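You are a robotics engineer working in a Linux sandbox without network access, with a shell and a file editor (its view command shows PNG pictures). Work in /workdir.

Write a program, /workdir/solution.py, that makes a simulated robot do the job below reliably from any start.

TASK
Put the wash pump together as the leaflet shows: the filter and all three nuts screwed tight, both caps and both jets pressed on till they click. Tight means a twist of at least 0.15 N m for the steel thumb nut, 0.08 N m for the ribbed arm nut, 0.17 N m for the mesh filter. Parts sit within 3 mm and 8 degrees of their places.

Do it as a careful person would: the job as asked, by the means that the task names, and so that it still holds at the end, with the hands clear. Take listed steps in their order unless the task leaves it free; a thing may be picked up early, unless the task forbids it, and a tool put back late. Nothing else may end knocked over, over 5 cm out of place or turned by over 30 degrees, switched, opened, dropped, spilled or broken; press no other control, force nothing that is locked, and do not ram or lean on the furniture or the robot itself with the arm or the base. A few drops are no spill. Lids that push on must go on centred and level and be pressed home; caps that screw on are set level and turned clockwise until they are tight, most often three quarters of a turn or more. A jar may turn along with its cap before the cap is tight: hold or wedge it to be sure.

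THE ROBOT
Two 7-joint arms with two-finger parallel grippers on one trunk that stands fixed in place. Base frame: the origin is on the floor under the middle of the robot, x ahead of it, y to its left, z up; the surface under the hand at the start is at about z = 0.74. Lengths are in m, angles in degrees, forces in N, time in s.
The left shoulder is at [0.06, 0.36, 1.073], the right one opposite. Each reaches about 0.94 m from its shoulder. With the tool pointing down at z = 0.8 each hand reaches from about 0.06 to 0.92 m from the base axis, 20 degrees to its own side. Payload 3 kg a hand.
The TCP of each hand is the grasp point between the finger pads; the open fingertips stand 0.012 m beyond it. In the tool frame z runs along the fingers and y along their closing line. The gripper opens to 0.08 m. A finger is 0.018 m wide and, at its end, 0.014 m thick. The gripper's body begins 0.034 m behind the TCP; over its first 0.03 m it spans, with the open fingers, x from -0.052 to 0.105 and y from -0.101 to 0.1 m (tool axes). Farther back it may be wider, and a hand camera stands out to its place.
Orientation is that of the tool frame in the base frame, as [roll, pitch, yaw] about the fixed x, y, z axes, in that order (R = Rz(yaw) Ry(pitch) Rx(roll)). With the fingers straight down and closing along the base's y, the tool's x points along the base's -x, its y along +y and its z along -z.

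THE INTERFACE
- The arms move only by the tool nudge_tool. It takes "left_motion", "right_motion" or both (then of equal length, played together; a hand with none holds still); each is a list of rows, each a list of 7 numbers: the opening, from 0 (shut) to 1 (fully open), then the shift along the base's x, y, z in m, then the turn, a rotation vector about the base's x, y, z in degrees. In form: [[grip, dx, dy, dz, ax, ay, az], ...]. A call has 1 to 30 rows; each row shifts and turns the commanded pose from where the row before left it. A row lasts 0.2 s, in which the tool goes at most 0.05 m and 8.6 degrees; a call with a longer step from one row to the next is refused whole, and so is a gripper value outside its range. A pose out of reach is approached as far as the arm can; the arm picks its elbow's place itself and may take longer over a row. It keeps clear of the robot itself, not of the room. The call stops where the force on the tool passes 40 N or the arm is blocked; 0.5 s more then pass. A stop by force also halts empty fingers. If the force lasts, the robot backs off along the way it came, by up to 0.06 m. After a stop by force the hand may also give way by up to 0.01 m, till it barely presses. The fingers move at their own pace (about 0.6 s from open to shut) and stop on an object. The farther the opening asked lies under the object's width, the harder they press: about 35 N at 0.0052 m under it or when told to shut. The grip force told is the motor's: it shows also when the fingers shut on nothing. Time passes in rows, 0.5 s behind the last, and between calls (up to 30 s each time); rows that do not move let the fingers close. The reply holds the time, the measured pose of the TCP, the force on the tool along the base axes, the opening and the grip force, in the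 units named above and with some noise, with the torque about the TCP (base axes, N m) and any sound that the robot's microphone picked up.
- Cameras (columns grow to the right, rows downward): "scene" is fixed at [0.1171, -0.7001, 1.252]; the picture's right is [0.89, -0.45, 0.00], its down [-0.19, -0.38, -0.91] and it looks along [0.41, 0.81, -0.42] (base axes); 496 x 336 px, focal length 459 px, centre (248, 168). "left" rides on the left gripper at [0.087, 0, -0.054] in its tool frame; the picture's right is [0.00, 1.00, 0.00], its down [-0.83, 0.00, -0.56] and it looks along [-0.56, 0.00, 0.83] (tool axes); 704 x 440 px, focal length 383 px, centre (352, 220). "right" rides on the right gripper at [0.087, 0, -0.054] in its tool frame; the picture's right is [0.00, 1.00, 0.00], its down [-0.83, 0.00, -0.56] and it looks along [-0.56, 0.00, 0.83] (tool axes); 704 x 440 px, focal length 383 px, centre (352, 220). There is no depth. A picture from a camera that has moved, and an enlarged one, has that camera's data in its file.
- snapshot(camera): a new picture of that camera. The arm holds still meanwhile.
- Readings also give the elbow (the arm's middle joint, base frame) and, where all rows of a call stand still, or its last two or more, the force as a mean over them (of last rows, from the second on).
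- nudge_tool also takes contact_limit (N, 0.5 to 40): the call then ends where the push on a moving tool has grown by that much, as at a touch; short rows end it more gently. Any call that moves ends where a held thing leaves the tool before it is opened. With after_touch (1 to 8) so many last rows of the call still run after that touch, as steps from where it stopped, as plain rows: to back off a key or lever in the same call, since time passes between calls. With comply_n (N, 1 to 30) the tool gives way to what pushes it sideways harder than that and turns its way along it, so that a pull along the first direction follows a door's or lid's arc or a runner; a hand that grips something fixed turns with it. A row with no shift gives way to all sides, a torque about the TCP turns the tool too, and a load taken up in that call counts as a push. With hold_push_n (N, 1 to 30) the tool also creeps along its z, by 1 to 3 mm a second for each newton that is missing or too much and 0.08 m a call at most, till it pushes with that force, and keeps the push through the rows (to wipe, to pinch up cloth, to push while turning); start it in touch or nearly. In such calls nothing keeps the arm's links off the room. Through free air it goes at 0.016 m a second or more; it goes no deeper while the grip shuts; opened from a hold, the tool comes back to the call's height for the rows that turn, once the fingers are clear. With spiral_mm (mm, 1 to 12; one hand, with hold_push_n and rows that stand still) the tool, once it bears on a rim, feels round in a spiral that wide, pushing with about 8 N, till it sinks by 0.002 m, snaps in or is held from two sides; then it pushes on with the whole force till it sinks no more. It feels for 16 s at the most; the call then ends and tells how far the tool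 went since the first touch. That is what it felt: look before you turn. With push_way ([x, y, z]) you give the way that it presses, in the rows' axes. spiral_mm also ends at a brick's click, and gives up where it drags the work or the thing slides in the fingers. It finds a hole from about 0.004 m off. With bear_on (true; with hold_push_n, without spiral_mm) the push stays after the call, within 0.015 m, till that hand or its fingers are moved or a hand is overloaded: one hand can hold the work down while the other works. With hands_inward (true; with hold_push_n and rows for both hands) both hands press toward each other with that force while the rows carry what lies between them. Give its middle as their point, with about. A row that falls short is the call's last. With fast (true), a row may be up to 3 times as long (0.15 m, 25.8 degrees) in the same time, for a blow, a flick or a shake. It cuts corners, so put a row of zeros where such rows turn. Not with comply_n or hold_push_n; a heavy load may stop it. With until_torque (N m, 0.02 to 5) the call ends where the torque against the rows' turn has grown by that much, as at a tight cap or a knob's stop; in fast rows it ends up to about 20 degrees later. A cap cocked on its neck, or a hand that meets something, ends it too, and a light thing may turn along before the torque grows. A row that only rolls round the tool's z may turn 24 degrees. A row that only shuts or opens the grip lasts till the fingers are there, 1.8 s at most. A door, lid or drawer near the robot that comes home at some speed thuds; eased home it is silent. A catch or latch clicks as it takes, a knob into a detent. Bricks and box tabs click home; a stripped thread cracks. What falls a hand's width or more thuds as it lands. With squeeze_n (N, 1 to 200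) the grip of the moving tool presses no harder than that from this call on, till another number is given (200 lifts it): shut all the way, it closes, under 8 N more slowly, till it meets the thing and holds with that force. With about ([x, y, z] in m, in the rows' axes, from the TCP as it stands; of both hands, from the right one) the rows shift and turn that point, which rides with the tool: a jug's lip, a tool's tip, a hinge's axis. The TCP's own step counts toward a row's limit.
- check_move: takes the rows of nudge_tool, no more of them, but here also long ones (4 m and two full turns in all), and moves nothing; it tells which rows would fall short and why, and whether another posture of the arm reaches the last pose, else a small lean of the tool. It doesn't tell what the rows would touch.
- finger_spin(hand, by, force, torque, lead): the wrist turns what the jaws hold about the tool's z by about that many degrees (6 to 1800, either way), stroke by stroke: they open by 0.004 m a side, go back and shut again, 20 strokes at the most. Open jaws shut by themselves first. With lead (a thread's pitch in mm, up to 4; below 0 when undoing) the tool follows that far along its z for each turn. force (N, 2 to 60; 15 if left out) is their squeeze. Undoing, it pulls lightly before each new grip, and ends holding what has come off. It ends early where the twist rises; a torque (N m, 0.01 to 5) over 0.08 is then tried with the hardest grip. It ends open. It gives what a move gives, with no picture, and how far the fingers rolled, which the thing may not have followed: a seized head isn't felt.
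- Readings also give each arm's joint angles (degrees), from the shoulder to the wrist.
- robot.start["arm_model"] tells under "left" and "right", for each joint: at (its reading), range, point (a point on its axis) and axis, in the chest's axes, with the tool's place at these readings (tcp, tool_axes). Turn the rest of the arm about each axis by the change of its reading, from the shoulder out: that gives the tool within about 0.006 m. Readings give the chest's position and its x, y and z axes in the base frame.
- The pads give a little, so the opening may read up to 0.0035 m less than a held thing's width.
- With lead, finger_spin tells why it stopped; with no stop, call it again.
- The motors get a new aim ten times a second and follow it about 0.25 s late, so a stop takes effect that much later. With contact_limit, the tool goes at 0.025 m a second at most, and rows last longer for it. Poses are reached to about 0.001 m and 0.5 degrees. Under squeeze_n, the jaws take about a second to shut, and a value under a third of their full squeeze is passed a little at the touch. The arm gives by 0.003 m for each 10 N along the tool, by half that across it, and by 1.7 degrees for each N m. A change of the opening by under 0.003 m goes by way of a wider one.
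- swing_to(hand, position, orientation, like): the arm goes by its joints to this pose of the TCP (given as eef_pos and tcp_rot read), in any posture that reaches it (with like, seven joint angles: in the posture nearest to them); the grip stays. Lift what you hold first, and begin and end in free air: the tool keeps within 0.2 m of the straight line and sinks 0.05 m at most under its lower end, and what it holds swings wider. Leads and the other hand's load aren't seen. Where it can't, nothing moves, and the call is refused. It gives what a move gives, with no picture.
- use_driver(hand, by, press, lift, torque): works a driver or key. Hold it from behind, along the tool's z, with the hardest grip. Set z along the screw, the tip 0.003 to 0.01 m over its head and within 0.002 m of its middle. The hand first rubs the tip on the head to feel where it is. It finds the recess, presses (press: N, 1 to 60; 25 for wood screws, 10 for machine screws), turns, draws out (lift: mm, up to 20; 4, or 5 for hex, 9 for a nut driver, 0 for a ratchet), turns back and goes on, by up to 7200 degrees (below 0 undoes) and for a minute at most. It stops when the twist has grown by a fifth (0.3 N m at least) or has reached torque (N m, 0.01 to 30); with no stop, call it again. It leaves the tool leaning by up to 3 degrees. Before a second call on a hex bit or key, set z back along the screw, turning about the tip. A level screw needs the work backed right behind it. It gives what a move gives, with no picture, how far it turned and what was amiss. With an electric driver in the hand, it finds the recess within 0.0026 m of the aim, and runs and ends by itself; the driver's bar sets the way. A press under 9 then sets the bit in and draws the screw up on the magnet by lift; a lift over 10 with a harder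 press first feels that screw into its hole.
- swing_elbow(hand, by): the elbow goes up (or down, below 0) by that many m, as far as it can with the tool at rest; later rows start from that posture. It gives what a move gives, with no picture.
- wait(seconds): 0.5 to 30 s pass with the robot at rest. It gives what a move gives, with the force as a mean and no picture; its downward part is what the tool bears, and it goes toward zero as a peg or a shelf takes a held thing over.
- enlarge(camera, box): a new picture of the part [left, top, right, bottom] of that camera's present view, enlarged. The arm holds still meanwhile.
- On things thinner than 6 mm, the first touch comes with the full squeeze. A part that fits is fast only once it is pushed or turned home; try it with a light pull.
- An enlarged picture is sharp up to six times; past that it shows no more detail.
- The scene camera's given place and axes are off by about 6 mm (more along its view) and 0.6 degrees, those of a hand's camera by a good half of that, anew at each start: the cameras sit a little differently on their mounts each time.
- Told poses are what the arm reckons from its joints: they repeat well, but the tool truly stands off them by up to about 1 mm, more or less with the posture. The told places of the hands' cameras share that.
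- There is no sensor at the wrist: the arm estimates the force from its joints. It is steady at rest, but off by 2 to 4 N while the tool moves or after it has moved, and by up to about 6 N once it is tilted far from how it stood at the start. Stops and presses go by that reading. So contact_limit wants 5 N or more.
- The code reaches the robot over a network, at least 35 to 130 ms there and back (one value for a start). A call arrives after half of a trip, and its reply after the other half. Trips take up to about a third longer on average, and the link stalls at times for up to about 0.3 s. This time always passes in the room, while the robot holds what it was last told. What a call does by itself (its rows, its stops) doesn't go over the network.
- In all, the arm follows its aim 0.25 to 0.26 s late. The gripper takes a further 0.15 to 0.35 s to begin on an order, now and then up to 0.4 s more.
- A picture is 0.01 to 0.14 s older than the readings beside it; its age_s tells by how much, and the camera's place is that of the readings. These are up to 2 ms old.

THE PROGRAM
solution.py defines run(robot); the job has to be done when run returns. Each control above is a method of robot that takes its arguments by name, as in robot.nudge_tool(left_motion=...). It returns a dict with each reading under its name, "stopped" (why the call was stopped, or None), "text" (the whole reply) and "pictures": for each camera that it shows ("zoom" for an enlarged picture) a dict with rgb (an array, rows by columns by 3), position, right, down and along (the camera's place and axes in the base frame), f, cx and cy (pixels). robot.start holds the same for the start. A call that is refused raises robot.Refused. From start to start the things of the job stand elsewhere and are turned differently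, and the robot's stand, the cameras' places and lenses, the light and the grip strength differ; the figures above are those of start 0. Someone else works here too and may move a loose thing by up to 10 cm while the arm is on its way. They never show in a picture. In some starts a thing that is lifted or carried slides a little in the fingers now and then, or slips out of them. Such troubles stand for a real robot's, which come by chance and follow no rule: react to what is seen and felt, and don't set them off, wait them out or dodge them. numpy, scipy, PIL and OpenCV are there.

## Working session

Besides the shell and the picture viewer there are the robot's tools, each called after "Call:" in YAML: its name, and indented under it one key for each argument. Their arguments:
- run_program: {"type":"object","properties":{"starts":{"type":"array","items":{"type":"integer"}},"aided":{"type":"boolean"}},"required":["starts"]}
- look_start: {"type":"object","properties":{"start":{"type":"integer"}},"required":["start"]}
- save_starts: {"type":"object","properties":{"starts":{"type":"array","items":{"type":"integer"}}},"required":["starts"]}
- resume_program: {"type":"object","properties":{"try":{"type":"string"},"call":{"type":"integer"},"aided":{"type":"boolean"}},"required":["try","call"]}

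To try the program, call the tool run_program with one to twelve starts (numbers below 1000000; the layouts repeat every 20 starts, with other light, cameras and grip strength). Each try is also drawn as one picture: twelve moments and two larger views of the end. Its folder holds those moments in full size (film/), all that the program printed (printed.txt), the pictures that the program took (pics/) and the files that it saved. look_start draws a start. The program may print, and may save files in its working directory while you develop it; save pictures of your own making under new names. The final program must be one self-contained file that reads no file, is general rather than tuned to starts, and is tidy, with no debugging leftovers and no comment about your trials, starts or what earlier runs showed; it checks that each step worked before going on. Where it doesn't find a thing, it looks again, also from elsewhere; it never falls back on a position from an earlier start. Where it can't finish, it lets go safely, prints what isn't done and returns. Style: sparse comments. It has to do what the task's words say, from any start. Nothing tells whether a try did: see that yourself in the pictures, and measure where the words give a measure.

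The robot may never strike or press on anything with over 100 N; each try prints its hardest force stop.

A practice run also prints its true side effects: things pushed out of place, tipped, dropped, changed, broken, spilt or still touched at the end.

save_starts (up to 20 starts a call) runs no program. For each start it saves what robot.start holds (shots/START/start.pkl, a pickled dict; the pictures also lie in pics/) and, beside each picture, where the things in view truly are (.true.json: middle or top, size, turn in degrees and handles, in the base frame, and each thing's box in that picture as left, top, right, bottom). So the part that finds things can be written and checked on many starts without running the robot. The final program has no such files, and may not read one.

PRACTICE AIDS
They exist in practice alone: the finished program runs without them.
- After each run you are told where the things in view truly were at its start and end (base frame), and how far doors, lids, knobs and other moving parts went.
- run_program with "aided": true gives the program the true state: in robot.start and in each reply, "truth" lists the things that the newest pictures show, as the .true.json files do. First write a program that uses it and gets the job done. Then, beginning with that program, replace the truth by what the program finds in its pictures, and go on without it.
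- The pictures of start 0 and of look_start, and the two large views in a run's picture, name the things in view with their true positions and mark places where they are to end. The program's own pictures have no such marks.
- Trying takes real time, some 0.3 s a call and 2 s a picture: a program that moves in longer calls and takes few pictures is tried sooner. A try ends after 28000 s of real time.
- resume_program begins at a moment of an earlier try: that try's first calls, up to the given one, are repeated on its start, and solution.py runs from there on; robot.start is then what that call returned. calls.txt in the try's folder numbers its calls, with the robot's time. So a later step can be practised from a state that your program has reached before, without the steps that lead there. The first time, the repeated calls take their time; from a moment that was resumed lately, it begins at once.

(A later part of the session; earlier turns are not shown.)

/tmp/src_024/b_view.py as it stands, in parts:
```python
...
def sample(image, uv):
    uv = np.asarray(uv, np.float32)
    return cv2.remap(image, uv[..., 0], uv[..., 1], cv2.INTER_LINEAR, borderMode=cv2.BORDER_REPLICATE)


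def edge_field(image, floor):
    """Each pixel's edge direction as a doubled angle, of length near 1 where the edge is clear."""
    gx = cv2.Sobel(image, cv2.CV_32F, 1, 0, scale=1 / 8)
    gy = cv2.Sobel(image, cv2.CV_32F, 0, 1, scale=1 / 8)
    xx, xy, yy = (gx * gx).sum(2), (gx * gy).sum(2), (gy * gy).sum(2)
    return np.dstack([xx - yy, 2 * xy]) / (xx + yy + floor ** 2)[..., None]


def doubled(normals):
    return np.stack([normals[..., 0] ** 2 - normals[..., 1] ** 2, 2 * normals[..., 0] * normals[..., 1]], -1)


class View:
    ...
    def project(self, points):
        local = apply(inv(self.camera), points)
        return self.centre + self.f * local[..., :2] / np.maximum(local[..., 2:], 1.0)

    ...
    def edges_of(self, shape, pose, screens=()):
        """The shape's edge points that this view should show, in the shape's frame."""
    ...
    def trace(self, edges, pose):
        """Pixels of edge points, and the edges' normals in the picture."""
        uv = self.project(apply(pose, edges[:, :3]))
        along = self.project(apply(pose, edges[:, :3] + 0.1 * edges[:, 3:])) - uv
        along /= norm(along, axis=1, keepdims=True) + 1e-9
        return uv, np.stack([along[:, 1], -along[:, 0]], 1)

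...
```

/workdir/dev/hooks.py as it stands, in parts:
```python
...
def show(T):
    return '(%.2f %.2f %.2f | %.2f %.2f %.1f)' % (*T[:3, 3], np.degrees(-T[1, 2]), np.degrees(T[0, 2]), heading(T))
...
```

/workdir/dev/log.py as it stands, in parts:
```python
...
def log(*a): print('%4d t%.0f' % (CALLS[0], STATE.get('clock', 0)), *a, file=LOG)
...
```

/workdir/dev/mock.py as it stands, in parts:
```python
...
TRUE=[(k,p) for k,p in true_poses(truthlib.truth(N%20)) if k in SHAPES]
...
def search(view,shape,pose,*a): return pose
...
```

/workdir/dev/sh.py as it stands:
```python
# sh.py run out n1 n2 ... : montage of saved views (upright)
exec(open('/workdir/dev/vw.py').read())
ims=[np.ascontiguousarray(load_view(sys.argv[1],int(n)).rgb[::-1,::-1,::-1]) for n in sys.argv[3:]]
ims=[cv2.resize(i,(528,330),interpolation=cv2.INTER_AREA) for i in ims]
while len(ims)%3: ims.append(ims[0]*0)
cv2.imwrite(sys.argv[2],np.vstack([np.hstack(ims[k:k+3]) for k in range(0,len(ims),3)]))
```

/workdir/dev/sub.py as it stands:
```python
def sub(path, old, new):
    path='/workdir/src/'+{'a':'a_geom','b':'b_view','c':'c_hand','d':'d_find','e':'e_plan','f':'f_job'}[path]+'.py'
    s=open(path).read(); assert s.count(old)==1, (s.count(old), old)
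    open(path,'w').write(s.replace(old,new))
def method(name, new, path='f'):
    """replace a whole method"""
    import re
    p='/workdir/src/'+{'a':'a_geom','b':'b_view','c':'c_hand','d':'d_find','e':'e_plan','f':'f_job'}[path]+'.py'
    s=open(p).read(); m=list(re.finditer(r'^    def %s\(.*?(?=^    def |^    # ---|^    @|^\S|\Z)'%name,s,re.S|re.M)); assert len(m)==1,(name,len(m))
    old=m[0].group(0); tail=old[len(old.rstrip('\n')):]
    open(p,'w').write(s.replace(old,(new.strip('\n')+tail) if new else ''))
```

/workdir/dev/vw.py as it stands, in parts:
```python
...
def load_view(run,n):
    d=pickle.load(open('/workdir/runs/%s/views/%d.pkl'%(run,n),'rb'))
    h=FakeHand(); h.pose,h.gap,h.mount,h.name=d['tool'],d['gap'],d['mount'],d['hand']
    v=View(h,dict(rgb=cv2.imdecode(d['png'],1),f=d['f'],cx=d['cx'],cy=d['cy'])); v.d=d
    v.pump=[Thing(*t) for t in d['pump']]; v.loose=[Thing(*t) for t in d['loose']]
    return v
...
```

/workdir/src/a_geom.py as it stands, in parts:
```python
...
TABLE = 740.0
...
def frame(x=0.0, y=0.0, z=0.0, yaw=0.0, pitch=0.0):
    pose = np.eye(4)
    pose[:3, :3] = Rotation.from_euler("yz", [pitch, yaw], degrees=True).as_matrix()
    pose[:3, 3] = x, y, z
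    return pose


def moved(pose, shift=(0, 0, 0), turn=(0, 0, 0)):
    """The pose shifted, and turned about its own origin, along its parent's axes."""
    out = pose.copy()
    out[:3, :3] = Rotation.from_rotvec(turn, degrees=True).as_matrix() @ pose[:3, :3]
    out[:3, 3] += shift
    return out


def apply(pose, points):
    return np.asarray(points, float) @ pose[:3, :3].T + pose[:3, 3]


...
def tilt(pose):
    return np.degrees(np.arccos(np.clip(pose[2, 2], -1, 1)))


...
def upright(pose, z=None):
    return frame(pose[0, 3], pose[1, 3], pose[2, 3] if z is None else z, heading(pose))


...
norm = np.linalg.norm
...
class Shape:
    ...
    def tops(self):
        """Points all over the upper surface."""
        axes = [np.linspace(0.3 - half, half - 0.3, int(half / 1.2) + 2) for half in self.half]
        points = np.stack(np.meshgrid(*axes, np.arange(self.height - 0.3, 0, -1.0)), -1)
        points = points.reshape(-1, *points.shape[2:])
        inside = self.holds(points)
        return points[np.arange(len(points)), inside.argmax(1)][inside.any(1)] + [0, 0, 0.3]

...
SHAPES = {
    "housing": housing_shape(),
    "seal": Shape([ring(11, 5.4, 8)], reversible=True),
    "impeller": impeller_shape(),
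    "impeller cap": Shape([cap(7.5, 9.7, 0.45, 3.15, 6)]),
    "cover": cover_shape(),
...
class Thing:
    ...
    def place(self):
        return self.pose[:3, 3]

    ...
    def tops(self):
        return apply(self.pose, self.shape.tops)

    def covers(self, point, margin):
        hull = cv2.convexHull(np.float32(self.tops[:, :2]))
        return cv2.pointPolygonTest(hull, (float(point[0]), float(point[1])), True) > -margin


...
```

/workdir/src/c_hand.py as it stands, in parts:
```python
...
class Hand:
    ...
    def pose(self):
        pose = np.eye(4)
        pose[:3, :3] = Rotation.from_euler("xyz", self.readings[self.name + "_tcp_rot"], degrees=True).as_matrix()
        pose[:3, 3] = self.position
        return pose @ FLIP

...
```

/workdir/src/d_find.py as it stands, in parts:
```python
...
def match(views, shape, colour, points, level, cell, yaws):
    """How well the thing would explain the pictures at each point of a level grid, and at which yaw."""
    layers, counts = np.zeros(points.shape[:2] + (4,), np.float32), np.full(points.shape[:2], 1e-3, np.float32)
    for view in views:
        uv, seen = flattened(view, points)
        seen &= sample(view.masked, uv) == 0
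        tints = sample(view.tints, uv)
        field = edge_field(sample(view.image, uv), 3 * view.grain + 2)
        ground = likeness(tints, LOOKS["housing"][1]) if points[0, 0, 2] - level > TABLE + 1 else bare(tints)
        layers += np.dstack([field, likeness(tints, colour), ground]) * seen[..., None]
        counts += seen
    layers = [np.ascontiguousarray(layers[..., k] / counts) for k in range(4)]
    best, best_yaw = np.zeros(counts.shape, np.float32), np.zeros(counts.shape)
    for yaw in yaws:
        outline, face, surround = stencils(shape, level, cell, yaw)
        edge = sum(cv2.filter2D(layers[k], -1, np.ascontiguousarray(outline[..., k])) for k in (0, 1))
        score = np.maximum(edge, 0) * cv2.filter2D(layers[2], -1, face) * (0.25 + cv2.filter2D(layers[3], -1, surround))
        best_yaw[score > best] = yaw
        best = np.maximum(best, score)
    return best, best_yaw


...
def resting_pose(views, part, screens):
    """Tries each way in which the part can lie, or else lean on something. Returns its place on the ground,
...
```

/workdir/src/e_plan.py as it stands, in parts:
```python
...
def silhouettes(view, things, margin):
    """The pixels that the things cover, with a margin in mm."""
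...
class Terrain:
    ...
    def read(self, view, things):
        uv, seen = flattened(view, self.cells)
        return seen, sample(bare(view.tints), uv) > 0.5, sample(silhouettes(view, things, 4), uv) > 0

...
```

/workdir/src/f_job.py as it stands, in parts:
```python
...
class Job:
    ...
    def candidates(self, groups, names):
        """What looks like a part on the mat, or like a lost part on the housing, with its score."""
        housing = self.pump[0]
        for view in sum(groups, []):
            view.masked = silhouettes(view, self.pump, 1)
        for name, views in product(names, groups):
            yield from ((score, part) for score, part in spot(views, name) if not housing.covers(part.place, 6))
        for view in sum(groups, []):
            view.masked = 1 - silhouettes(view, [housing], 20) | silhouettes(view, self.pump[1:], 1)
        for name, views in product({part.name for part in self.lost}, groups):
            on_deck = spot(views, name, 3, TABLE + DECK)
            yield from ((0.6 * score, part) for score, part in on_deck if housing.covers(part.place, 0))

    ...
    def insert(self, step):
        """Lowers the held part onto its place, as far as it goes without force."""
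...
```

View /tmp/m.png

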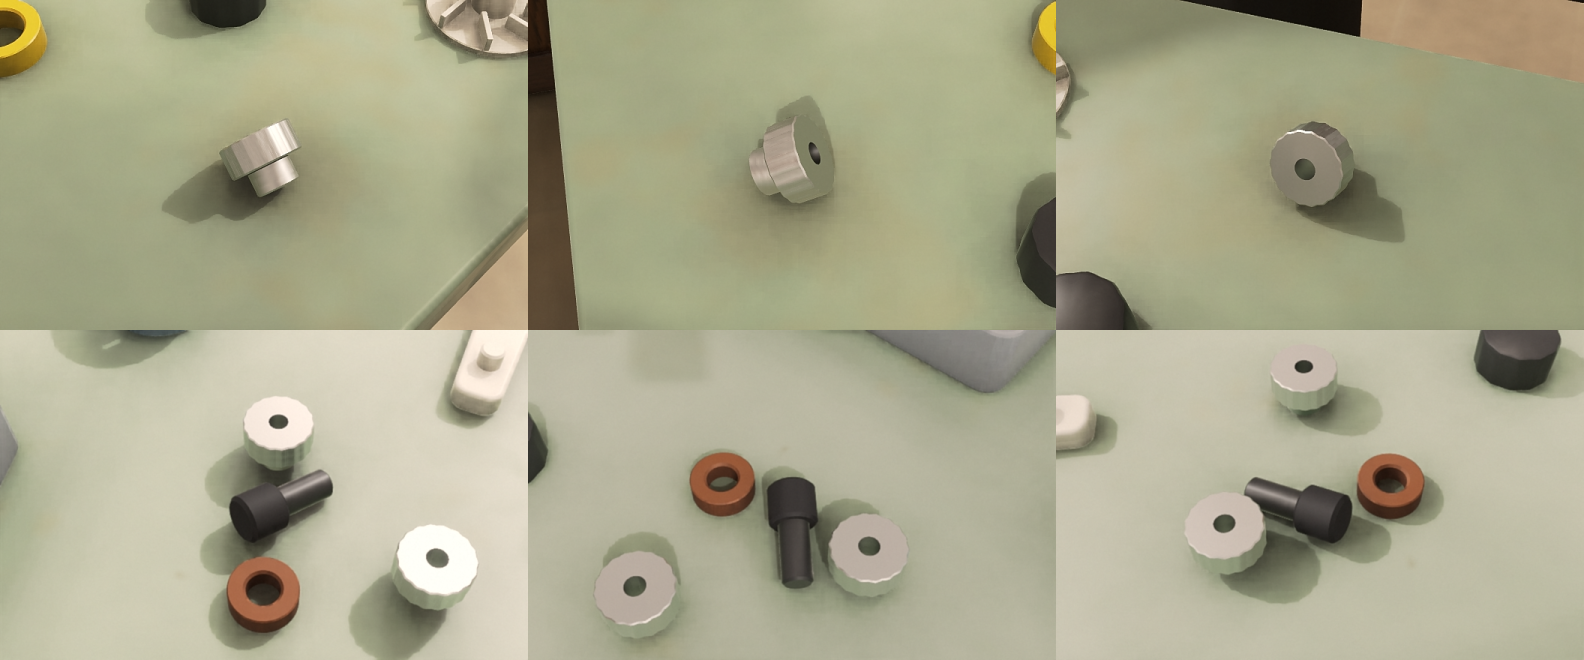

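```bash
cd /workdir && export OPENBLAS_NUM_THREADS=1; grep -n "^def search" -A32 src/b_view.py; grep -n "^def fit" -A45 src/b_view.py; cat > dev/rp.py <<'EOF'
exec(open('/workdir/dev/vw.py').read())
import time
def case(run,ns,name,at):
    views=[load_view(run,n) for n in ns]; v=views[0]
    part=min([t for t in v.loose if t.name==name],key=lambda t:norm(t.place[:2]-at))
    screens=[t for t in v.pump+v.loose if t is not part and norm(t.place-part.place)<160]
    return views,part,screens
if __name__=='__main__':
  for run,ns,name,at in [('055_start185',(82,83,84),'thumb nut',(340,149)),('055_start188',(81,82,83),'valve',(495,-76))]:
    views,part,screens=case(run,ns,name,at); print(name,part.place,[round(tilt(r)) for r in part.shape.rests])
    _f=fit
    def fit(views,shape,pose,slack,reach=2.0,screens=()):
        out,share=_f(views,shape,pose,slack,reach,screens); print('   ',show(pose),'->',show(out),'%.2f'%share); return out,share
    t=time.time(); r=resting_pose(views,part,screens); print(show(r[0]),tilt(r[1]),r[2],time.time()-t); fit=_f
EOF
python3 dev/rp.py | cut -c1-130 | head -90
```

```text
125:def search(view, shape, pose, span, turns=(0.0,), screens=()):
126-    """The best match of the shape among level shifts of up to span and the given turns."""
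127-    pixel = view.pixel(pose[:3, 3])
128-    step = max(span / 14, pixel)
129-    field = cv2.GaussianBlur(edge_field(view.image, 3 * view.grain + 2), (0, 0), 0.6 * step / pixel)
130-    ticks = np.arange(-np.ceil(span / step), np.ceil(span / step) + 1) * step
131-    shifts = np.stack(np.meshgrid(ticks, ticks, [0.0]), -1).reshape(-1, 3)
132-    best, best_pose = -1.0, pose
133-    for turn in turns:
134-        trial = pose @ frame(yaw=turn)
135-        edges = view.edges_of(shape, trial, screens)
136-        if len(edges) < 20:
137-            continue
138-        edges = edges[::len(edges) // 160 + 1]
139-        normals = view.trace(edges, trial)[1]
140-        uv = view.project(apply(trial, edges[:, :3]) + shifts[:, None])
141-        scores = (sample(field, uv) * doubled(normals)).sum(2).mean(1)
142-        if scores.max() > best:
143-            best, best_pose = scores.max(), moved(trial, shifts[scores.argmax()])
144-    return best_pose
145-
146-
147-def fit(views, shape, pose, slack, reach=2.0, screens=()):
148-    """Pulls the shape's edges onto the pictures'. slack tells how far the pose may be off: three shifts
149-    and three turns along the base's axes. Returns the pose and the share of the edges that were found."""
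150-    slack = np.maximum(slack, 1e-4)
151-    total, share = np.zeros(6), 0.0
152-    for turn, span in enumerate(np.geomspace(reach, 0.25, 7)):
153-        now = moved(pose, total[:3], total[3:])
154-        if turn % 3 == 0:
155-            seen = [(view, view.edges_of(shape, now, screens)) for view in views]
156-            seen = [(view, edges) for view, edges in seen if len(edges) >= 12]
157-        if not seen:
147:def fit(views, shape, pose, slack, reach=2.0, screens=()):
148-    """Pulls the shape's edges onto the pictures'. slack tells how far the pose may be off: three shifts
149-    and three turns along the base's axes. Returns the pose and the share of the edges that were found."""
150-    slack = np.maximum(slack, 1e-4)
151-    total, share = np.zeros(6), 0.0
152-    for turn, span in enumerate(np.geomspace(reach, 0.25, 7)):
153-        now = moved(pose, total[:3], total[3:])
154-        if turn % 3 == 0:
155-            seen = [(view, view.edges_of(shape, now, screens)) for view in views]
156-            seen = [(view, edges) for view, edges in seen if len(edges) >= 12]
157-        if not seen:
158-            return pose, 0.0
159-        rows, gaps, spans = [], [], []
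160-        for view, edges in seen:
161-            pixel = view.pixel(now[:3, 3])
162-            uv, normals = view.trace(edges, now)
163-            nudged = [view.project(apply(moved(now, d[:3], d[3:]), edges[:, :3])) for d in 0.01 * np.eye(6)]
164-            rows.append(((np.stack(nudged) - uv) * normals).sum(2).T * pixel / 0.01)
165-            gaps.append(view.nearest_edges(uv, normals, max(span / pixel, 1.2)) * pixel)
166-            spans.append(np.full(len(edges), max(span, 1.2 * pixel)))
167-        rows, gaps, spans = np.vstack(rows), np.concatenate(gaps), np.concatenate(spans)
168-        found, step = np.isfinite(gaps), np.zeros(6)
169-        rows, gaps, spans = rows[found], gaps[found], spans[found]
170-        for _ in range(5):
171-            weights = 4000 / len(found) / (1 + ((gaps - rows @ step) / (0.4 * spans)) ** 2)
172-            step = np.linalg.solve(rows.T @ (rows * weights[:, None]) + np.diag(slack ** -2),
173-                                   rows.T @ (weights * gaps) - total / slack ** 2)
174-        total += step
175-        share = np.sum(abs(gaps - rows @ step) < 0.8 * spans) / len(found)
176-    return moved(pose, total[:3], total[3:]), share
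thumb nut [341.01640516 149.6230184  740.        ] [180, 90, 59, 0]
    (330.73 156.48 740.00 | -0.00 0.00 171.5) -> (330.84 156.40 740.67 | 0.99 -0.77 171.5) 0.14
    (339.30 149.62 740.00 | -0.00 0.00 171.5) -> (340.37 148.89 740.15 | -1.02 1.04 171.4) 0.25
    (342.73 144.48 740.00 | -0.00 0.00 171.5) -> (342.42 144.61 739.28 | -2.23 -1.94 171.4) 0.22
    (332.44 139.34 740.00 | -0.00 0.00 51.5) -> (333.10 138.93 740.99 | -0.45 0.41 53.8) 0.18
    (332.44 139.34 740.00 | -0.00 0.00 -128.5) -> (333.14 138.30 739.79 | -0.32 0.39 -127.9) 0.16
    (361.59 141.05 740.00 | -0.00 0.00 171.5) -> (361.41 140.36 740.70 | -0.53 -2.24 167.2) 0.27
    (361.59 141.05 740.00 | -0.00 0.00 -8.5) -> (361.93 140.57 739.12 | -0.74 -3.94 -10.2) 0.16
    (346.16 146.19 740.00 | -0.00 0.00 123.5) -> (346.66 145.88 740.19 | -0.91 -0.55 122.7) 0.17
    (346.16 146.19 740.00 | -0.00 0.00 -56.5) -> (346.06 146.70 739.62 | 2.40 1.75 -55.5) 0.21
    (337.59 158.19 740.00 | -0.00 0.00 159.5) -> (337.90 157.36 738.76 | 0.16 0.32 160.0) 0.17
    (337.59 158.19 740.00 | -0.00 0.00 -20.5) -> (337.56 158.47 738.92 | -0.01 -0.10 -19.4) 0.13
    (339.30 153.05 740.00 | -0.00 0.00 -104.5) -> (340.25 153.18 740.39 | 1.05 -0.22 -102.3) 0.28
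    (339.30 153.05 740.00 | -0.00 0.00 75.5) -> (339.41 152.67 739.24 | 0.67 -0.22 74.4) 0.23
    (351.30 154.77 740.00 | -0.00 0.00 3.5) -> (352.95 154.16 739.73 | -0.13 -3.87 0.4) 0.20
    (351.30 154.77 740.00 | -0.00 0.00 -176.5) -> (351.87 155.71 739.15 | 0.02 -1.14 179.7) 0.15
    (339.30 158.19 740.00 | -0.00 0.00 171.5) -> (339.50 158.75 739.03 | 1.48 1.15 171.4) 0.16
    (339.30 141.05 740.00 | -0.00 0.00 171.5) -> (339.89 141.01 740.05 | -1.19 0.02 171.4) 0.23
    (349.59 147.91 740.00 | -0.00 0.00 171.5) -> (348.98 147.05 739.55 | -0.81 1.95 171.0) 0.24
    (339.30 159.91 740.00 | -0.00 0.00 63.5) -> (339.08 160.20 739.72 | 0.12 1.51 69.4) 0.15
    (339.30 159.91 740.00 | -0.00 0.00 -116.5) -> (340.09 160.44 739.35 | 0.66 -1.04 -113.5) 0.12
    (341.02 144.48 740.00 | -0.00 0.00 63.5) -> (340.87 145.00 739.91 | 0.77 1.39 70.2) 0.22
    (341.02 144.48 740.00 | -0.00 0.00 -116.5) -> (341.03 144.21 740.20 | -0.71 0.27 -116.2) 0.22
    (349.59 146.19 740.00 | -0.00 0.00 -128.5) -> (350.19 145.80 740.45 | -0.48 -0.79 -124.4) 0.22
    (349.59 146.19 740.00 | -0.00 0.00 51.5) -> (349.65 146.52 740.36 | 1.11 1.42 59.4) 0.20
    (335.87 159.91 740.00 | -0.00 0.00 27.5) -> (336.44 160.53 740.37 | -0.13 1.46 34.8) 0.17
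    (335.87 159.91 740.00 | -0.00 0.00 -152.5) -> (336.70 160.59 739.81 | 1.69 -3.14 -154.0) 0.11
    (342.73 146.19 740.00 | -0.00 0.00 -20.5) -> (343.77 146.28 739.25 | -0.54 -1.71 -19.7) 0.25
    (342.73 146.19 740.00 | -0.00 0.00 159.5) -> (340.70 147.43 739.40 | 1.01 5.83 162.9) 0.19
    (349.59 144.48 740.00 | -0.00 0.00 -104.5) -> (349.85 143.74 739.87 | 0.59 -0.35 -101.9) 0.27
    (349.59 144.48 740.00 | -0.00 0.00 75.5) -> (349.42 144.59 739.62 | -1.11 0.22 75.0) 0.16
    (339.30 159.91 740.00 | -0.00 0.00 -116.5) -> (339.95 159.23 739.79 | -0.99 0.20 -112.7) 0.20
    (339.30 159.91 740.00 | -0.00 0.00 63.5) -> (339.17 160.88 740.60 | 1.16 -0.32 66.5) 0.16
    (342.73 147.91 740.00 | -0.00 0.00 51.5) -> (343.71 148.23 738.43 | 0.26 -0.33 49.6) 0.26
    (342.73 147.91 740.00 | -0.00 0.00 -128.5) -> (341.56 146.60 739.25 | -1.88 1.59 -129.3) 0.20
    (344.44 149.62 740.00 | -0.00 0.00 159.5) -> (345.51 149.55 740.19 | -1.06 -2.69 157.6) 0.31
    (344.44 149.62 740.00 | -0.00 0.00 -20.5) -> (344.31 148.31 739.49 | -0.28 -0.22 -24.6) 0.22
    (337.59 159.91 740.00 | -0.00 0.00 159.5) -> (336.56 160.95 739.73 | 1.87 5.38 160.1) 0.16
    (337.59 159.91 740.00 | -0.00 0.00 -20.5) -> (337.35 159.88 739.16 | -0.07 0.20 -24.9) 0.13
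    (339.30 153.05 740.00 | -0.00 0.00 -92.5) -> (339.06 153.78 739.14 | 1.96 -0.05 -87.4) 0.32
    (339.30 153.05 740.00 | -0.00 0.00 87.5) -> (340.03 153.43 740.16 | 1.34 -0.12 85.8) 0.21
    (351.30 154.77 740.00 | -0.00 0.00 -8.5) -> (352.53 155.01 740.37 | -0.53 -2.33 -10.1) 0.28
    (351.30 154.77 740.00 | -0.00 0.00 171.5) -> (351.35 154.87 739.60 | -0.20 -1.19 172.2) 0.20
    (317.02 161.62 740.00 | -0.00 0.00 3.5) -> (316.10 160.83 739.90 | 0.25 4.62 0.4) 0.16
    (317.02 161.62 740.00 | -0.00 0.00 -176.5) -> (317.10 161.40 738.44 | -0.05 1.29 -175.3) 0.08
    (341.02 151.34 740.00 | -0.00 0.00 87.5) -> (341.51 151.89 738.57 | 1.79 0.02 94.4) 0.22
    (341.02 151.34 740.00 | -0.00 0.00 -92.5) -> (340.99 151.42 740.76 | 0.38 -0.19 -96.3) 0.23
    (354.73 166.77 740.00 | -0.00 0.00 -176.5) -> (353.55 167.05 740.09 | -0.12 2.55 -179.0) 0.08
    (354.73 166.77 740.00 | -0.00 0.00 3.5) -> (353.65 166.95 740.41 | 0.02 -0.11 2.3) 0.10
    (335.87 158.19 740.00 | -0.00 0.00 -176.5) -> (336.55 158.12 739.74 | 1.14 -1.25 -167.0) 0.13
    (335.87 158.19 740.00 | -0.00 0.00 3.5) -> (336.44 159.10 739.89 | 0.66 0.89 -4.9) 0.14
    (335.87 132.48 740.00 | -0.00 0.00 87.5) -> (335.23 132.95 740.70 | 2.13 -0.07 82.7) 0.18
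    (335.87 132.48 740.00 | -0.00 0.00 -92.5) -> (336.12 132.72 739.38 | 0.54 -0.13 -94.0) 0.18
    (342.73 147.91 740.00 | -0.00 0.00 -152.5) -> (342.36 147.98 739.55 | 0.29 -1.11 -154.7) 0.27
    (342.73 147.91 740.00 | -0.00 0.00 27.5) -> (343.92 148.71 739.69 | 1.20 -2.37 25.7) 0.18
    (327.30 154.77 740.00 | -0.00 0.00 63.5) -> (327.08 153.94 739.49 | -1.42 1.48 60.9) 0.14
    (327.30 154.77 740.00 | -0.00 0.00 -116.5) -> (327.14 154.12 739.90 | -0.84 -0.16 -119.9) 0.10
    (337.59 146.19 740.00 | -0.00 0.00 -128.5) -> (337.96 146.39 739.83 | 1.51 -1.21 -128.6) 0.23
    (337.59 146.19 740.00 | -0.00 0.00 51.5) -> (337.78 146.34 739.53 | 1.79 -1.87 54.2) 0.21
    (346.16 146.19 740.00 | -0.00 0.00 75.5) -> (345.65 147.21 739.79 | 0.22 1.61 66.3) 0.18
    (346.16 146.19 740.00 | -0.00 0.00 -104.5) -> (345.85 146.31 740.07 | -0.52 0.71 -100.6) 0.15
(339.06 153.78 740.00 | 0.00 0.00 -87.4) 59.999999999999986 0.31525851197982346 15.268733978271484
valve [500.         -69.50708875 740.        ] [90, 180, 0, 99]
    (498.29 -45.51 740.00 | -0.00 0.00 144.0) -> (498.06 -45.29 740.39 | -1.30 -1.88 145.0) 0.20
    (498.29 -45.51 740.00 | -0.00 0.00 -36.0) -> (497.20 -44.93 738.44 | 0.61 0.73 -37.9) 0.14
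    (500.00 -86.65 740.00 | -0.00 0.00 -36.0) -> (500.07 -86.66 739.20 | -1.23 -1.61 -36.8) 0.27
    (500.00 -86.65 740.00 | -0.00 0.00 144.0) -> (500.31 -88.12 739.51 | -2.06 -2.59 141.4) 0.18
    (500.00 -55.79 740.00 | -0.00 0.00 -60.0) -> (499.43 -54.91 739.01 | 1.90 1.33 -56.5) 0.26
    (500.00 -55.79 740.00 | -0.00 0.00 120.0) -> (499.22 -56.60 740.62 | 1.82 0.95 119.5) 0.22
    (501.71 -90.08 740.00 | -0.00 0.00 0.0) -> (502.30 -91.78 738.73 | -3.41 0.25 -0.1) 0.16
    (491.43 -78.08 740.00 | -0.00 0.00 0.0) -> (490.21 -79.59 740.45 | -1.42 3.32 0.1) 0.20
    (512.00 -54.08 740.00 | -0.00 0.00 0.0) -> (511.50 -53.77 739.56 | -1.46 0.43 0.0) 0.14
    (484.57 -59.22 740.00 | -0.00 0.00 0.0) -> (484.43 -59.70 739.42 | -0.18 0.64 0.0) 0.14
    (484.57 -86.65 740.00 | -0.00 0.00 0.0) -> (485.27 -87.40 739.87 | -1.21 -0.08 -0.1) 0.18
    (508.57 -50.65 740.00 | -0.00 0.00 0.0) -> (509.32 -51.38 737.96 | -1.77 -2.17 0.0) 0.17
    (486.29 -45.51 740.00 | -0.00 0.00 -144.0) -> (486.56 -45.64 739.23 | 1.29 -1.45 -141.0) 0.25
    (486.29 -45.51 740.00 | -0.00 0.00 36.0) -> (486.55 -44.94 739.72 | -0.88 1.27 35.0) 0.08
    (494.86 -48.94 740.00 | -0.00 0.00 -72.0) -> (494.62 -49.33 739.02 | -1.71 -0.64 -70.4) 0.25
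    (494.86 -48.94 740.00 | -0.00 0.00 108.0) -> (495.20 -49.31 739.30 | -2.86 -0.28 100.6) 0.16
    (491.43 -50.65 740.00 | -0.00 0.00 -120.0) -> (489.87 -50.09 739.27 | -2.41 1.21 -119.0) 0.23
    (491.43 -50.65 740.00 | -0.00 0.00 60.0) -> (491.35 -51.03 739.89 | -0.77 0.26 65.6) 0.16
    (498.29 -67.79 740.00 | -0.00 0.00 48.0) -> (498.13 -69.56 738.64 | -0.67 -0.20 44.8) 0.17
    (498.29 -67.79 740.00 | -0.00 0.00 -132.0) -> (497.94 -68.55 738.46 | -1.26 1.10 -131.8) 0.17
    (482.86 -55.79 740.00 | -0.00 0.00 72.0) -> (482.84 -56.40 739.73 | -0.01 0.34 73.3) 0.17
    (482.86 -55.79 740.00 | -0.00 0.00 -108.0) -> (483.02 -56.31 738.99 | -0.53 0.69 -109.7) 0.14
    (506.86 -48.94 740.00 | -0.00 0.00 144.0) -> (506.45 -48.82 739.70 | 0.02 0.16 144.4) 0.14
    (506.86 -48.94 740.00 | -0.00 0.00 -36.0) -> (506.91 -48.82 738.78 | 1.22 -0.18 -31.5) 0.07
    (498.29 -54.08 740.00 | -0.00 0.00 -60.0) -> (499.12 -55.74 738.06 | -1.29 -1.12 -58.1) 0.13
    (498.29 -54.08 740.00 | -0.00 0.00 120.0) -> (498.93 -53.43 740.61 | -0.28 -0.68 113.8) 0.14
    (484.57 -52.36 740.00 | -0.00 0.00 72.0) -> (485.18 -52.42 739.53 | -0.73 0.07 69.3) 0.24
```

```bash
cd /workdir && export OPENBLAS_NUM_THREADS=1; cp src/d_find.py /tmp/d_old.py; python3 - <<'EOF'
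import sys,re; sys.path.insert(0,'/workdir/dev')
from sub import *
s=open('/workdir/src/b_view.py').read()
a=s.index('def search(view'); b=s.index('def fit(views')
s=s[:a]+'''def search(views, shape, pose, span, turns=(0.0,), screens=()):
    """The best match of the shape among level shifts of up to span and the given turns."""
    pixels = [view.pixel(pose[:3, 3]) for view in views]
    step = max(span / 14, *pixels)
    fields = [cv2.GaussianBlur(edge_field(view.image, 3 * view.grain + 2), (0, 0), 0.6 * step / pixel)
              for view, pixel in zip(views, pixels)]
    ticks = np.arange(-np.ceil(span / step), np.ceil(span / step) + 1) * step
    shifts = np.stack(np.meshgrid(ticks, ticks, [0.0]), -1).reshape(-1, 3)
    best, best_pose = 0.0, pose
    for turn in turns:
        trial, scores = pose @ frame(yaw=turn), np.zeros(len(shifts))
        for view, field in zip(views, fields):
            edges = view.edges_of(shape, trial, screens)
            if len(edges) >= 20:
                edges = edges[::len(edges) // 160 + 1]
                uv = view.project(apply(trial, edges[:, :3]) + shifts[:, None])
                scores += (sample(field, uv) * doubled(view.trace(edges, trial)[1])).sum(2).mean(1)
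        if scores.max() > best:
            best, best_pose = scores.max(), moved(trial, shifts[scores.argmax()])
    return best_pose


'''+s[b:]
open('/workdir/src/b_view.py','w').write(s)
for f in ('d_find','f_job'):
    p='/workdir/src/%s.py'%f; t=open(p).read(); print(f,t.count('search(view,')); open(p,'w').write(t.replace('search(view,','search([view],'))
sub('d','''        for view in views:
            start = search([view], shape,''','''        for group in GROUPS(views):
            start = search(group, shape,''')
EOF
grep -n "search(" src/*.py dev/hooks.py dev/log.py dev/mock.py; cat > dev/rp2.py <<'EOF'
import sys
exec(open('/workdir/dev/vw.py').read())
import time,random
cases=[]
for f in sorted(glob.glob('/workdir/runs/0[345]*/log.txt')):
    run=f.split('/')[-2]; L=open(f).read().split('\n'); name=None
    for k,l in enumerate(L):
        m=re.search(r' locate (.*)$',l)
        if m and '!' not in l: name=m[1].strip()
        m=re.search(r'resting v(\d+) share (\S+)',l)
        if m and os.path.exists('/workdir/runs/%s/views/%s.pkl'%(run,m[1])):
            r=re.search(r'rest (\S+) \((\S+) (\S+) (\S+) .*?\) (?:TRUE\((\S+) (\S+) \S+ yaw \S+ tilt (\S+)\))?',L[k+1])
            if r and r[5]: cases.append((run,int(m[1]),name,float(m[2]),r[1],[float(r[i]) for i in (2,3,4)],[float(r[i]) for i in (5,6,7)]))
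if len(sys.argv)<2: print(len(cases),sum(c[3]<.56 for c in cases)); sys.exit()
random.seed(1); hard=[c for c in cases if c[3]<.56 or c[4]=='None' or abs(float(c[4])-c[6][2])>12]; easy=random.sample([c for c in cases if c not in hard],36)
for run,n,name,share,rest,at,true in (hard+easy)[int(sys.argv[1])::2]:
    views=[load_view(run,k) for k in (n-2,n-1,n)]; v=views[0]
    c=[t for t in v.loose if t.name==name]
    if not c: continue
    part=min(c,key=lambda t:norm(t.place[:2]-at[:2])); screens=[t for t in v.pump+v.loose if t is not part and norm(t.place-part.place)<160]
    GROUPS=lambda vs:[vs]
    t=time.time(); r=resting_pose(views,part,screens)
    print(run,n,name,'old %s %.2f'%(rest,share),'| new %.0f %.2f d %.0f'%(tilt(r[1]),r[2],norm(r[0][:2,3]-true[:2])),'| true %.0f start d %.0f'%(true[2],norm(part.place[:2]-true[:2])),'%.0fs'%(time.time()-t),flush=True)
EOF
python3 dev/rp2.py; (timeout 400 python3 dev/rp2.py 0 > /tmp/r0.txt 2>&1 &  timeout 400 python3 dev/rp2.py 1 > /tmp/r1.txt 2>&1; wait); cat /tmp/r0.txt /tmp/r1.txt | sort -k1,1 | cut -c1-120
```

```text
d_find 1
f_job 3
src/b_view.py:125:def search(views, shape, pose, span, turns=(0.0,), screens=()):
src/d_find.py:119:            start = search(group, shape, part.pose, max(24, 0.55 * marked.height), turns, screens)
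src/f_job.py:176:        pose = search([view], shape, pose, span, turns, screens)
src/f_job.py:270:        pose = search([view], shape, part.pose, span, turns, screens) if span else part.pose
src/f_job.py:296:                pose = search([view], arm.shape, start, 2, turns, screens)
dev/mock.py:33:def search(view,shape,pose,*a): return pose
301 61
034_start116 113 impeller old None 0.27 | new 15 0.65 d 1 | true 19 start d 4 17s
034_start116 122 impeller old None 0.26 | new 120 0.37 d 39 | true 19 start d 54 17s
034_start116 131 impeller old None 0.24 | new 120 0.29 d 154 | true 19 start d 144 14s
034_start116 32 jet old 0 0.79 | new 0 0.80 d 0 | true 0 start d 1 2s
034_start116 89 arm nut old 0 0.63 | new 0 0.63 d 0 | true 0 start d 3 1s
034_start117 112 strainer old None 0.34 | new 45 0.59 d 1 | true 42 start d 5 13s
034_start117 121 strainer old None 0.19 | new 120 0.18 d 628 | true 42 start d 615 13s
034_start117 130 strainer old None 0.27 | new 180 0.30 d 632 | true 42 start d 633 14s
034_start117 42 arm nut old 0 0.70 | new 0 0.71 d 0 | true 0 start d 1 1s
034_start117 66 jet old 0 0.83 | new 0 0.82 d 0 | true 0 start d 1 2s
034_start117 93 impeller old 0 0.51 | new 0 0.51 d 1 | true 0 start d 1 5s
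034_start118 71 valve old 90 0.55 | new 90 0.62 d 2 | true 98 start d 10 2s
034_start118 86 valve old 0 0.81 | new 0 0.81 d 1 | true 0 start d 11 3s
034_start119 118 filter old 0 0.70 | new 0 0.70 d 1 | true 0 start d 6 2s
034_start119 79 jet old 0 0.80 | new 0 0.80 d 0 | true 0 start d 1 2s
034_start119 85 jet old 90 0.64 | new 90 0.63 d 1 | true 90 start d 2 2s
035_start137 169 spray arm old 0 0.84 | new 0 0.84 d 1 | true 0 start d 2 4s
035_start141 87 valve old None 0.26 | new 120 0.24 d 624 | true 0 start d 619 10s
036_start159 140 filter old 0 0.72 | new 0 0.71 d 1 | true 0 start d 2 2s
036_start159 78 thumb nut old 180 0.69 | new 180 0.69 d 0 | true 180 start d 9 3s
038_start165 218 jet old 0 0.85 | new 0 0.85 d 1 | true 0 start d 0 2s
038_start165 254 jet old 0 0.71 | new 0 0.71 d 1 | true 0 start d 1 2s
038_start171 29 seal old 0 0.52 | new 0 0.52 d 1 | true 0 start d 1 1s
038_start173 177 thrust ring old 0 0.54 | new 0 0.54 d 0 | true 0 start d 1 1s
038_start173 186 thrust ring old 0 0.52 | new 0 0.52 d 0 | true 0 start d 1 1s
039_start171 47 impeller cap old 0 0.58 | new 0 0.57 d 0 | true 0 start d 1 1s
041_start180 128 impeller cap old None 0.28 | new 60 0.30 d 22 | true 90 start d 9 9s
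041_start180 154 impeller old None 0.28 | new 93 0.27 d 334 | true 0 start d 343 14s
041_start180 163 impeller old None 0.33 | new 160 0.26 d 308 | true 0 start d 312 14s
041_start180 172 impeller old None 0.37 | new 93 0.37 d 420 | true 0 start d 451 11s
041_start180 192 seal old 60 0.68 | new 60 0.68 d 1 | true 119 start d 20 11s
041_start180 195 seal old 0 0.69 | new 0 0.69 d 1 | true 180 start d 9 1s
041_start180 268 cover old None 0.26 | new 0 0.26 d 3 | true 1 start d 5 7s
041_start180 50 arm nut old None 0.32 | new 60 0.32 d 351 | true 0 start d 368 9s
041_start180 59 arm nut old None 0.23 | new 60 0.23 d 282 | true 0 start d 285 9s
041_start180 90 thrust ring old None 0.29 | new 160 0.24 d 4 | true 0 start d 8 12s
041_start183 100 strainer old None 0.31 | new 180 0.33 d 420 | true 81 start d 422 16s
041_start183 109 strainer old 81 0.54 | new 81 0.54 d 1 | true 81 start d 2 3s
041_start183 32 arm nut old None 0.32 | new 120 0.25 d 354 | true 0 start d 370 9s
041_start183 41 arm nut old None 0.36 | new 60 0.21 d 349 | true 0 start d 358 9s
041_start183 91 strainer old None 0.14 | new 140 0.15 d 386 | true 81 start d 386 14s
041_start186 108 seal old None 0.36 | new 160 0.32 d 14 | true 0 start d 14 12s
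041_start186 117 seal old None 0.34 | new 90 0.34 d 19 | true 0 start d 10 11s
041_start186 126 seal old None 0.30 | new 120 0.31 d 19 | true 0 start d 48 9s
041_start186 184 arm nut old None 0.32 | new 90 0.35 d 154 | true 0 start d 172 10s
041_start186 193 arm nut old None 0.25 | new 0 0.21 d 161 | true 0 start d 168 8s
041_start186 202 arm nut old None 0.26 | new 90 0.25 d 350 | true 0 start d 336 8s
041_start186 222 strainer old None 0.20 | new 140 0.17 d 310 | true 0 start d 309 14s
041_start186 231 strainer old None 0.28 | new 180 0.34 d 347 | true 0 start d 347 14s
041_start186 32 impeller old None 0.40 | new 120 0.34 d 340 | true 0 start d 315 15s
041_start186 41 impeller old None 0.29 | new 93 0.33 d 335 | true 0 start d 336 14s
041_start186 50 impeller old None 0.39 | new 120 0.38 d 464 | true 0 start d 467 16s
041_start186 70 filter old None 0.25 | new 140 0.21 d 48 | true 0 start d 50 15s
041_start186 79 filter old None 0.19 | new 120 0.25 d 102 | true 0 start d 99 12s
041_start186 88 filter old None 0.29 | new 90 0.28 d 193 | true 0 start d 182 11s
041_start187 32 arm nut old None 0.26 | new 60 0.25 d 246 | true 0 start d 255 8s
041_start187 41 arm nut old None 0.24 | new 60 0.21 d 373 | true 0 start d 367 8s
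041_start187 50 arm nut old 0 0.66 | new 0 0.66 d 1 | true 0 start d 1 2s
043_start181 120 filter old None 0.25 | new 90 0.36 d 237 | true 90 start d 200 12s
043_start181 129 filter old None 0.23 | new 140 0.15 d 148 | true 90 start d 165 14s
043_start181 158 impeller old None 0.40 | new 180 0.78 d 1 | true 180 start d 11 6s
043_start181 167 impeller old None 0.40 | new 120 0.40 d 254 | true 180 start d 231 14s
043_start181 176 impeller old None 0.31 | new 146 0.26 d 244 | true 180 start d 250 16s
043_start181 35 impeller cap old 180 0.79 | new 180 0.79 d 0 | true 180 start d 0 1s
043_start181 79 thumb nut old 45 0.70 | new 59 0.70 d 0 | true 58 start d 10 2s
043_start185 113 thumb nut old 0 0.76 | new 0 0.75 d 1 | true 0 start d 1 3s
043_start185 35 jet old 0 0.72 | new 0 0.72 d 1 | true 0 start d 1 2s
043_start185 93 arm nut old 0 0.58 | new 0 0.57 d 1 | true 0 start d 1 2s
043_start189 119 impeller cap old 90 0.77 | new 90 0.77 d 1 | true 90 start d 3 1s
043_start189 137 valve cap old 180 0.64 | new 180 0.64 d 1 | true 180 start d 3 1s
043_start189 161 seal old 0 0.51 | new 0 0.51 d 2 | true 0 start d 3 2s
043_start189 55 thumb nut old 0 0.76 | new 0 0.76 d 1 | true 0 start d 1 4s
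043_start189 75 valve old None 0.25 | new 140 0.26 d 402 | true 98 start d 399 10s
043_start189 90 valve old None 0.31 | new 140 0.39 d 112 | true 98 start d 110 10s
043_start190 72 thrust ring old 0 0.54 | new 0 0.54 d 1 | true 0 start d 1 2s
045_start1027 9 thumb nut old 90 0.50 | new 90 0.50 d 1 | true 90 start d 1 12s
047_start180 32 cover old 111 0.53 | new 111 0.53 d 1 | true 111 start d 24 6s
047_start180 69 cover old 111 0.71 | new 111 0.71 d 1 | true 111 start d 1 6s
047_start183 52 cover old 111 0.75 | new 111 0.69 d 0 | true 111 start d 22 7s
047_start183 76 cover old 111 0.77 | new 111 0.77 d 1 | true 111 start d 22 6s
047_start185 60 cover old 0 0.75 | new 0 0.75 d 1 | true 0 start d 1 6s
047_start186 46 cover old 111 0.54 | new 111 0.53 d 0 | true 111 start d 28 5s
047_start186 49 cover old 111 0.54 | new 111 0.46 d 0 | true 111 start d 2 7s
055_start181 107 impeller cap old 0 0.73 | new 0 0.73 d 1 | true 0 start d 1 1s
055_start181 87 thrust ring old 0 0.70 | new 0 0.70 d 1 | true 180 start d 2 1s
055_start183 40 jet old 0 0.81 | new 0 0.81 d 1 | true 0 start d 2 2s
055_start184 114 thumb nut old 0 0.72 | new 0 0.72 d 0 | true 0 start d 1 3s
055_start184 33 seal old 0 0.59 | new 0 0.59 d 0 | true 180 start d 1 1s
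055_start184 75 jet old 90 0.66 | new 90 0.66 d 0 | true 90 start d 2 2s
055_start184 78 jet old 90 0.74 | new 90 0.74 d 0 | true 90 start d 2 2s
055_start184 81 jet old 90 0.67 | new 90 0.67 d 1 | true 90 start d 1 1s
055_start185 102 thumb nut old None 0.20 | new 90 0.26 d 217 | true 59 start d 228 12s
055_start185 111 thumb nut old None 0.28 | new 59 0.24 d 219 | true 59 start d 253 13s
055_start185 78 thumb nut old 180 0.61 | new 180 0.60 d 0 | true 180 start d 1 3s
055_start185 84 thumb nut old None 0.32 | new 59 0.64 d 1 | true 59 start d 1 3s
055_start185 93 thumb nut old None 0.36 | new 60 0.33 d 290 | true 0 start d 296 12s
055_start186 33 thrust ring old 0 0.67 | new 0 0.67 d 1 | true 180 start d 0 2s
055_start186 53 impeller cap old 0 0.71 | new 0 0.71 d 294 | true 0 start d 294 1s
055_start186 73 jet old 180 0.73 | new 180 0.73 d 117 | true 0 start d 117 2s
055_start186 76 jet old 180 0.74 | new 180 0.74 d 82 | true 0 start d 81 2s
055_start186 79 jet old 90 0.73 | new 90 0.73 d 85 | true 0 start d 89 2s
055_start187 39 impeller cap old 0 0.77 | new 0 0.77 d 1 | true 0 start d 4 1s
055_start187 97 seal old 0 0.78 | new 0 0.78 d 1 | true 180 start d 2 2s
055_start188 101 valve old None 0.32 | new 99 0.33 d 181 | true 98 start d 186 11s
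055_start188 33 arm nut old 180 0.69 | new 180 0.69 d 1 | true 180 start d 0 1s
055_start188 83 valve old None 0.27 | new 99 0.66 d 0 | true 98 start d 8 3s
055_start188 92 valve old None 0.28 | new 99 0.61 d 1 | true 98 start d 11 3s
```

```bash
cd /workdir && export OPENBLAS_NUM_THREADS=1; python3 - <<'EOF'
import sys; sys.path.insert(0,'/workdir/dev')
from sub import *
sub('d','''        for group in GROUPS(views):
            start = search(group, shape, part.pose, max(24, 0.55 * marked.height), turns, screens)
            for turn in (0, 180)[:1 + lying]:
                place, share = fit(views, shape, start @ frame(yaw=turn), (3, 3, 0.7, 2, 2, 8), 2.5, screens)
                count = sum(len(other.edges_of(shape, place, screens)) for other in views)
                matches.append(((share - 0.28) * count ** 0.5, upright(place, part.ground), rest, share))
''','''        start = search(views, shape, part.pose, max(24, 0.55 * marked.height), turns, screens)
        for turn in (0, 180)[:1 + lying]:
            place, share = fit(views, shape, start @ frame(yaw=turn), (3, 3, 0.7, 2, 2, 8), 2.5, screens)
            count = sum(len(view.edges_of(shape, place, screens)) for view in views)
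            matches.append(((share - 0.28) * count ** 0.5, upright(place, part.ground), rest, share))
''')
EOF
grep -n "class Thing" -A32 src/a_geom.py; grep -E "survey|DROPPED|fit#.* housing" runs/055_start183/log.txt | awk '/DROPPED seal/{p=1} p&&n++<8' | cut -c1-120; grep -E "DROPPED thumb" -A60 runs/055_start185/log.txt >/dev/null; grep -n "survey\|fit#.*housing" runs/055_start185/log.txt | awk '$2>=256 && $2<=270' | cut -c1-100
```

```text
294:class Thing:
295-    def __init__(self, name, pose):
296-        self.name, self.shape, self.pose = name, SHAPES[name], pose
297-
298-    def __iter__(self):
299-        return iter((self.shape, self.pose))
300-
301-    @property
302-    def place(self):
303-        return self.pose[:3, 3]
304-
305-    @property
306-    def ground(self):
307-        """What a loose part rests on: the table, or the housing's deck."""
308-        return TABLE + DECK * (self.place[2] > TABLE + DECK / 2)
309-
310-    @property
311-    def tops(self):
312-        return apply(self.pose, self.shape.tops)
313-
314-    def covers(self, point, margin):
315-        hull = cv2.convexHull(np.float32(self.tops[:, :2]))
316-        return cv2.pointPolygonTest(hull, (float(point[0]), float(point[1])), True) > -margin
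317-
318-
319-class Assembly:
320-    """Several things as one shape, in the frame of the origin."""
321-
322-    def __init__(self, things, origin):
323-        self.parts = [(shape, inv(origin) @ pose) for shape, pose in things]
324-
325-    def edges_from(self, eye):
326-        found = [(shape.edges_from(apply(inv(pose), eye)), pose) for shape, pose in self.parts]
 167 t300 DROPPED seal [10. -1.  4.] 0
 167 t300 survey
 180 t315     fit#105 v57 housing (514.55 -0.61 740.12 | -0.28 -0.14 -90.0) 0.71  TRUE(515 -0 740 yaw -90 tilt 0)
 180 t315     fit#106 v56 housing (778.82 133.01 738.53 | 0.07 0.31 -160.4) 0.23  TRUE(515 -0 740 yaw -90 tilt 0)
 180 t315     fit#107 v60 housing (515.35 0.41 739.54 | 0.09 0.09 -90.2) 0.75  TRUE(515 -0 740 yaw -90 tilt 0)
 180 t315     fit#108 v59 housing (856.75 -176.71 741.82 | 0.23 -0.81 -167.5) 0.21  TRUE(515 -0 740 yaw -90 tilt 0)
 180 t315 survey
 193 t349     fit#109 v63 housing (514.84 0.02 739.40 | 0.17 0.16 -90.1) 0.76  TRUE(515 -0 740 yaw -90 tilt 0)
417: 256 t479 survey
425: 269 t512     fit#121 v85 housing (570.71 -21.96 739.43 | 0.12 0.26 -92.1) 0.76  TRUE(570 -22 74
426: 269 t512     fit#122 v85 housing (573.36 47.22 739.98 | -0.19 0.31 87.9) 0.30  TRUE(570 -22 740
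427: 269 t512     fit#123 v88 housing (570.58 -22.13 739.24 | -0.15 0.02 -91.8) 0.74  TRUE(570 -22 7
428: 269 t512     fit#124 v88 housing (795.50 57.76 737.42 | -0.63 1.07 -178.4) 0.24  TRUE(570 -22 7
```

```bash
cd /workdir && export OPENBLAS_NUM_THREADS=1; python3 - <<'EOF'
import sys; sys.path.insert(0,'/workdir/dev')
from sub import *
sub('a','''        hull = cv2.convexHull(np.float32(self.tops[:, :2]))
        return cv2.pointPolygonTest(hull, (float(point[0]), float(point[1])), True) > -margin
''','''        nearest = norm(self.tops[:, :2] - point[:2], axis=1).min()
        return min(nearest, norm(self.place[:2] - point[:2]) - self.shape.radius) < margin
''')
sub('f','''        housing = self.pump[0]
        for view in sum(groups, []):
            view.masked = silhouettes(view, self.pump, 1)
''','''        housing, block = self.pump[0], copy.copy(SHAPES["housing"])
        block.tops = block.tops[block.tops[:, 1] < 63]
        for view in sum(groups, []):
            view.masked = silhouettes(view, [(block, housing.pose)] + self.pump[1:], 1)
''')
sub('f','housing.covers(part.place, 0))','housing.covers(part.place, 2))')
EOF
grep -n "covers(" src/*.py; cat > dev/cs.py <<'EOF'
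exec(open('/workdir/dev/vw.py').read())
for run,first,name,true in [('055_start183',55,'seal',(588,32)),('055_start183',61,'seal',(588,32)),('055_start183',67,'seal',(588,32)),('055_start185',85,'thumb nut',(340,149)),('055_start185',94,'thumb nut',(340,149)),('055_start185',103,'thumb nut',(340,149))]:
    views=[load_view(run,n) for n in range(first,first+6)]; s=Job.__new__(Job); s.pump=views[-1].pump; s.lost=[Thing(name,frame(*true,TABLE))]
    print(run,first,[v.hand.name[0] for v in views],sorted([(round(sc,2),*np.round(p.place).astype(int).tolist()) for sc,p in s.candidates([views[:3],views[3:]],{name})],reverse=True)[:9])
EOF
python3 dev/cs.py; python3 dev/sh.py 055_start185 /tmp/m.png 85 86 87 88 89 90
```

```text
src/a_geom.py:314:    def covers(self, point, margin):
src/f_job.py:232:            if score > 0.08 and part.name in names and not any(other.covers(part.place, 6) for other in others):
src/f_job.py:243:            yield from ((score, part) for score, part in spot(views, name) if not housing.covers(part.place, 6))
src/f_job.py:248:            yield from ((0.6 * score, part) for score, part in on_deck if housing.covers(part.place, 2))
055_start183 55 ['l', 'l', 'l', 'l', 'r', 'r'] [(0.19, 588, 32, 740), (0.17, 314, 54, 740), (0.12, 589, 30, 740), (0.12, 366, 264, 740), (0.08, 368, 264, 740), (0.05, 374, 513, 740), (0.04, 592, 475, 740), (0.03, 535, 519, 740), (0.03, 521, 475, 740)]
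055_start183 61 ['r', 'r', 'r', 'r', 'l', 'l'] [(0.13, 588, 32, 740), (0.12, 590, 31, 740), (0.11, 315, 53, 740), (0.1, 315, 54, 740), (0.05, 368, 257, 740), (0.04, 591, 477, 740), (0.02, 524, 477, 740), (0.01, 689, -521, 740), (0.01, 609, -482, 740)]
055_start183 67 ['l', 'l', 'l', 'l', 'r', 'r'] [(0.14, 366, 264, 740), (0.12, 315, 55, 740), (0.11, 366, 263, 740), (0.11, 315, 56, 740), (0.09, 588, 32, 740), (0.06, 589, 30, 740), (0.04, 951, -13, 740), (0.04, 374, 513, 740), (0.03, 370, 535, 740)]
055_start185 85 ['r', 'r', 'r', 'l', 'l', 'l'] [(1.01, 430, -311, 740), (0.39, 460, -124, 740), (0.35, 458, -135, 740), (0.33, 312, -40, 740), (0.32, 314, -33, 740), (0.27, 489, 479, 740), (0.25, 360, -72, 740), (0.25, 342, -60, 740), (0.21, 442, -111, 740)]
055_start185 94 ['r', 'r', 'r', 'l', 'l', 'l'] [(0.95, 430, -312, 740), (0.37, 458, -135, 740), (0.32, 360, -73, 740), (0.32, 311, -40, 740), (0.29, 482, 480, 740), (0.29, 311, -33, 740), (0.28, 328, -53, 740), (0.25, 360, -64, 740), (0.23, 330, -43, 740)]
055_start185 103 ['l', 'l', 'l', 'r', 'r', 'r'] [(1.03, 430, -310, 740), (0.46, 309, -40, 740), (0.33, 456, -134, 740), (0.32, 310, -32, 740), (0.29, 484, 485, 740), (0.26, 438, -120, 740), (0.26, 334, -56, 740), (0.23, 359, -63, 740), (0.23, 329, -42, 740)]
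```

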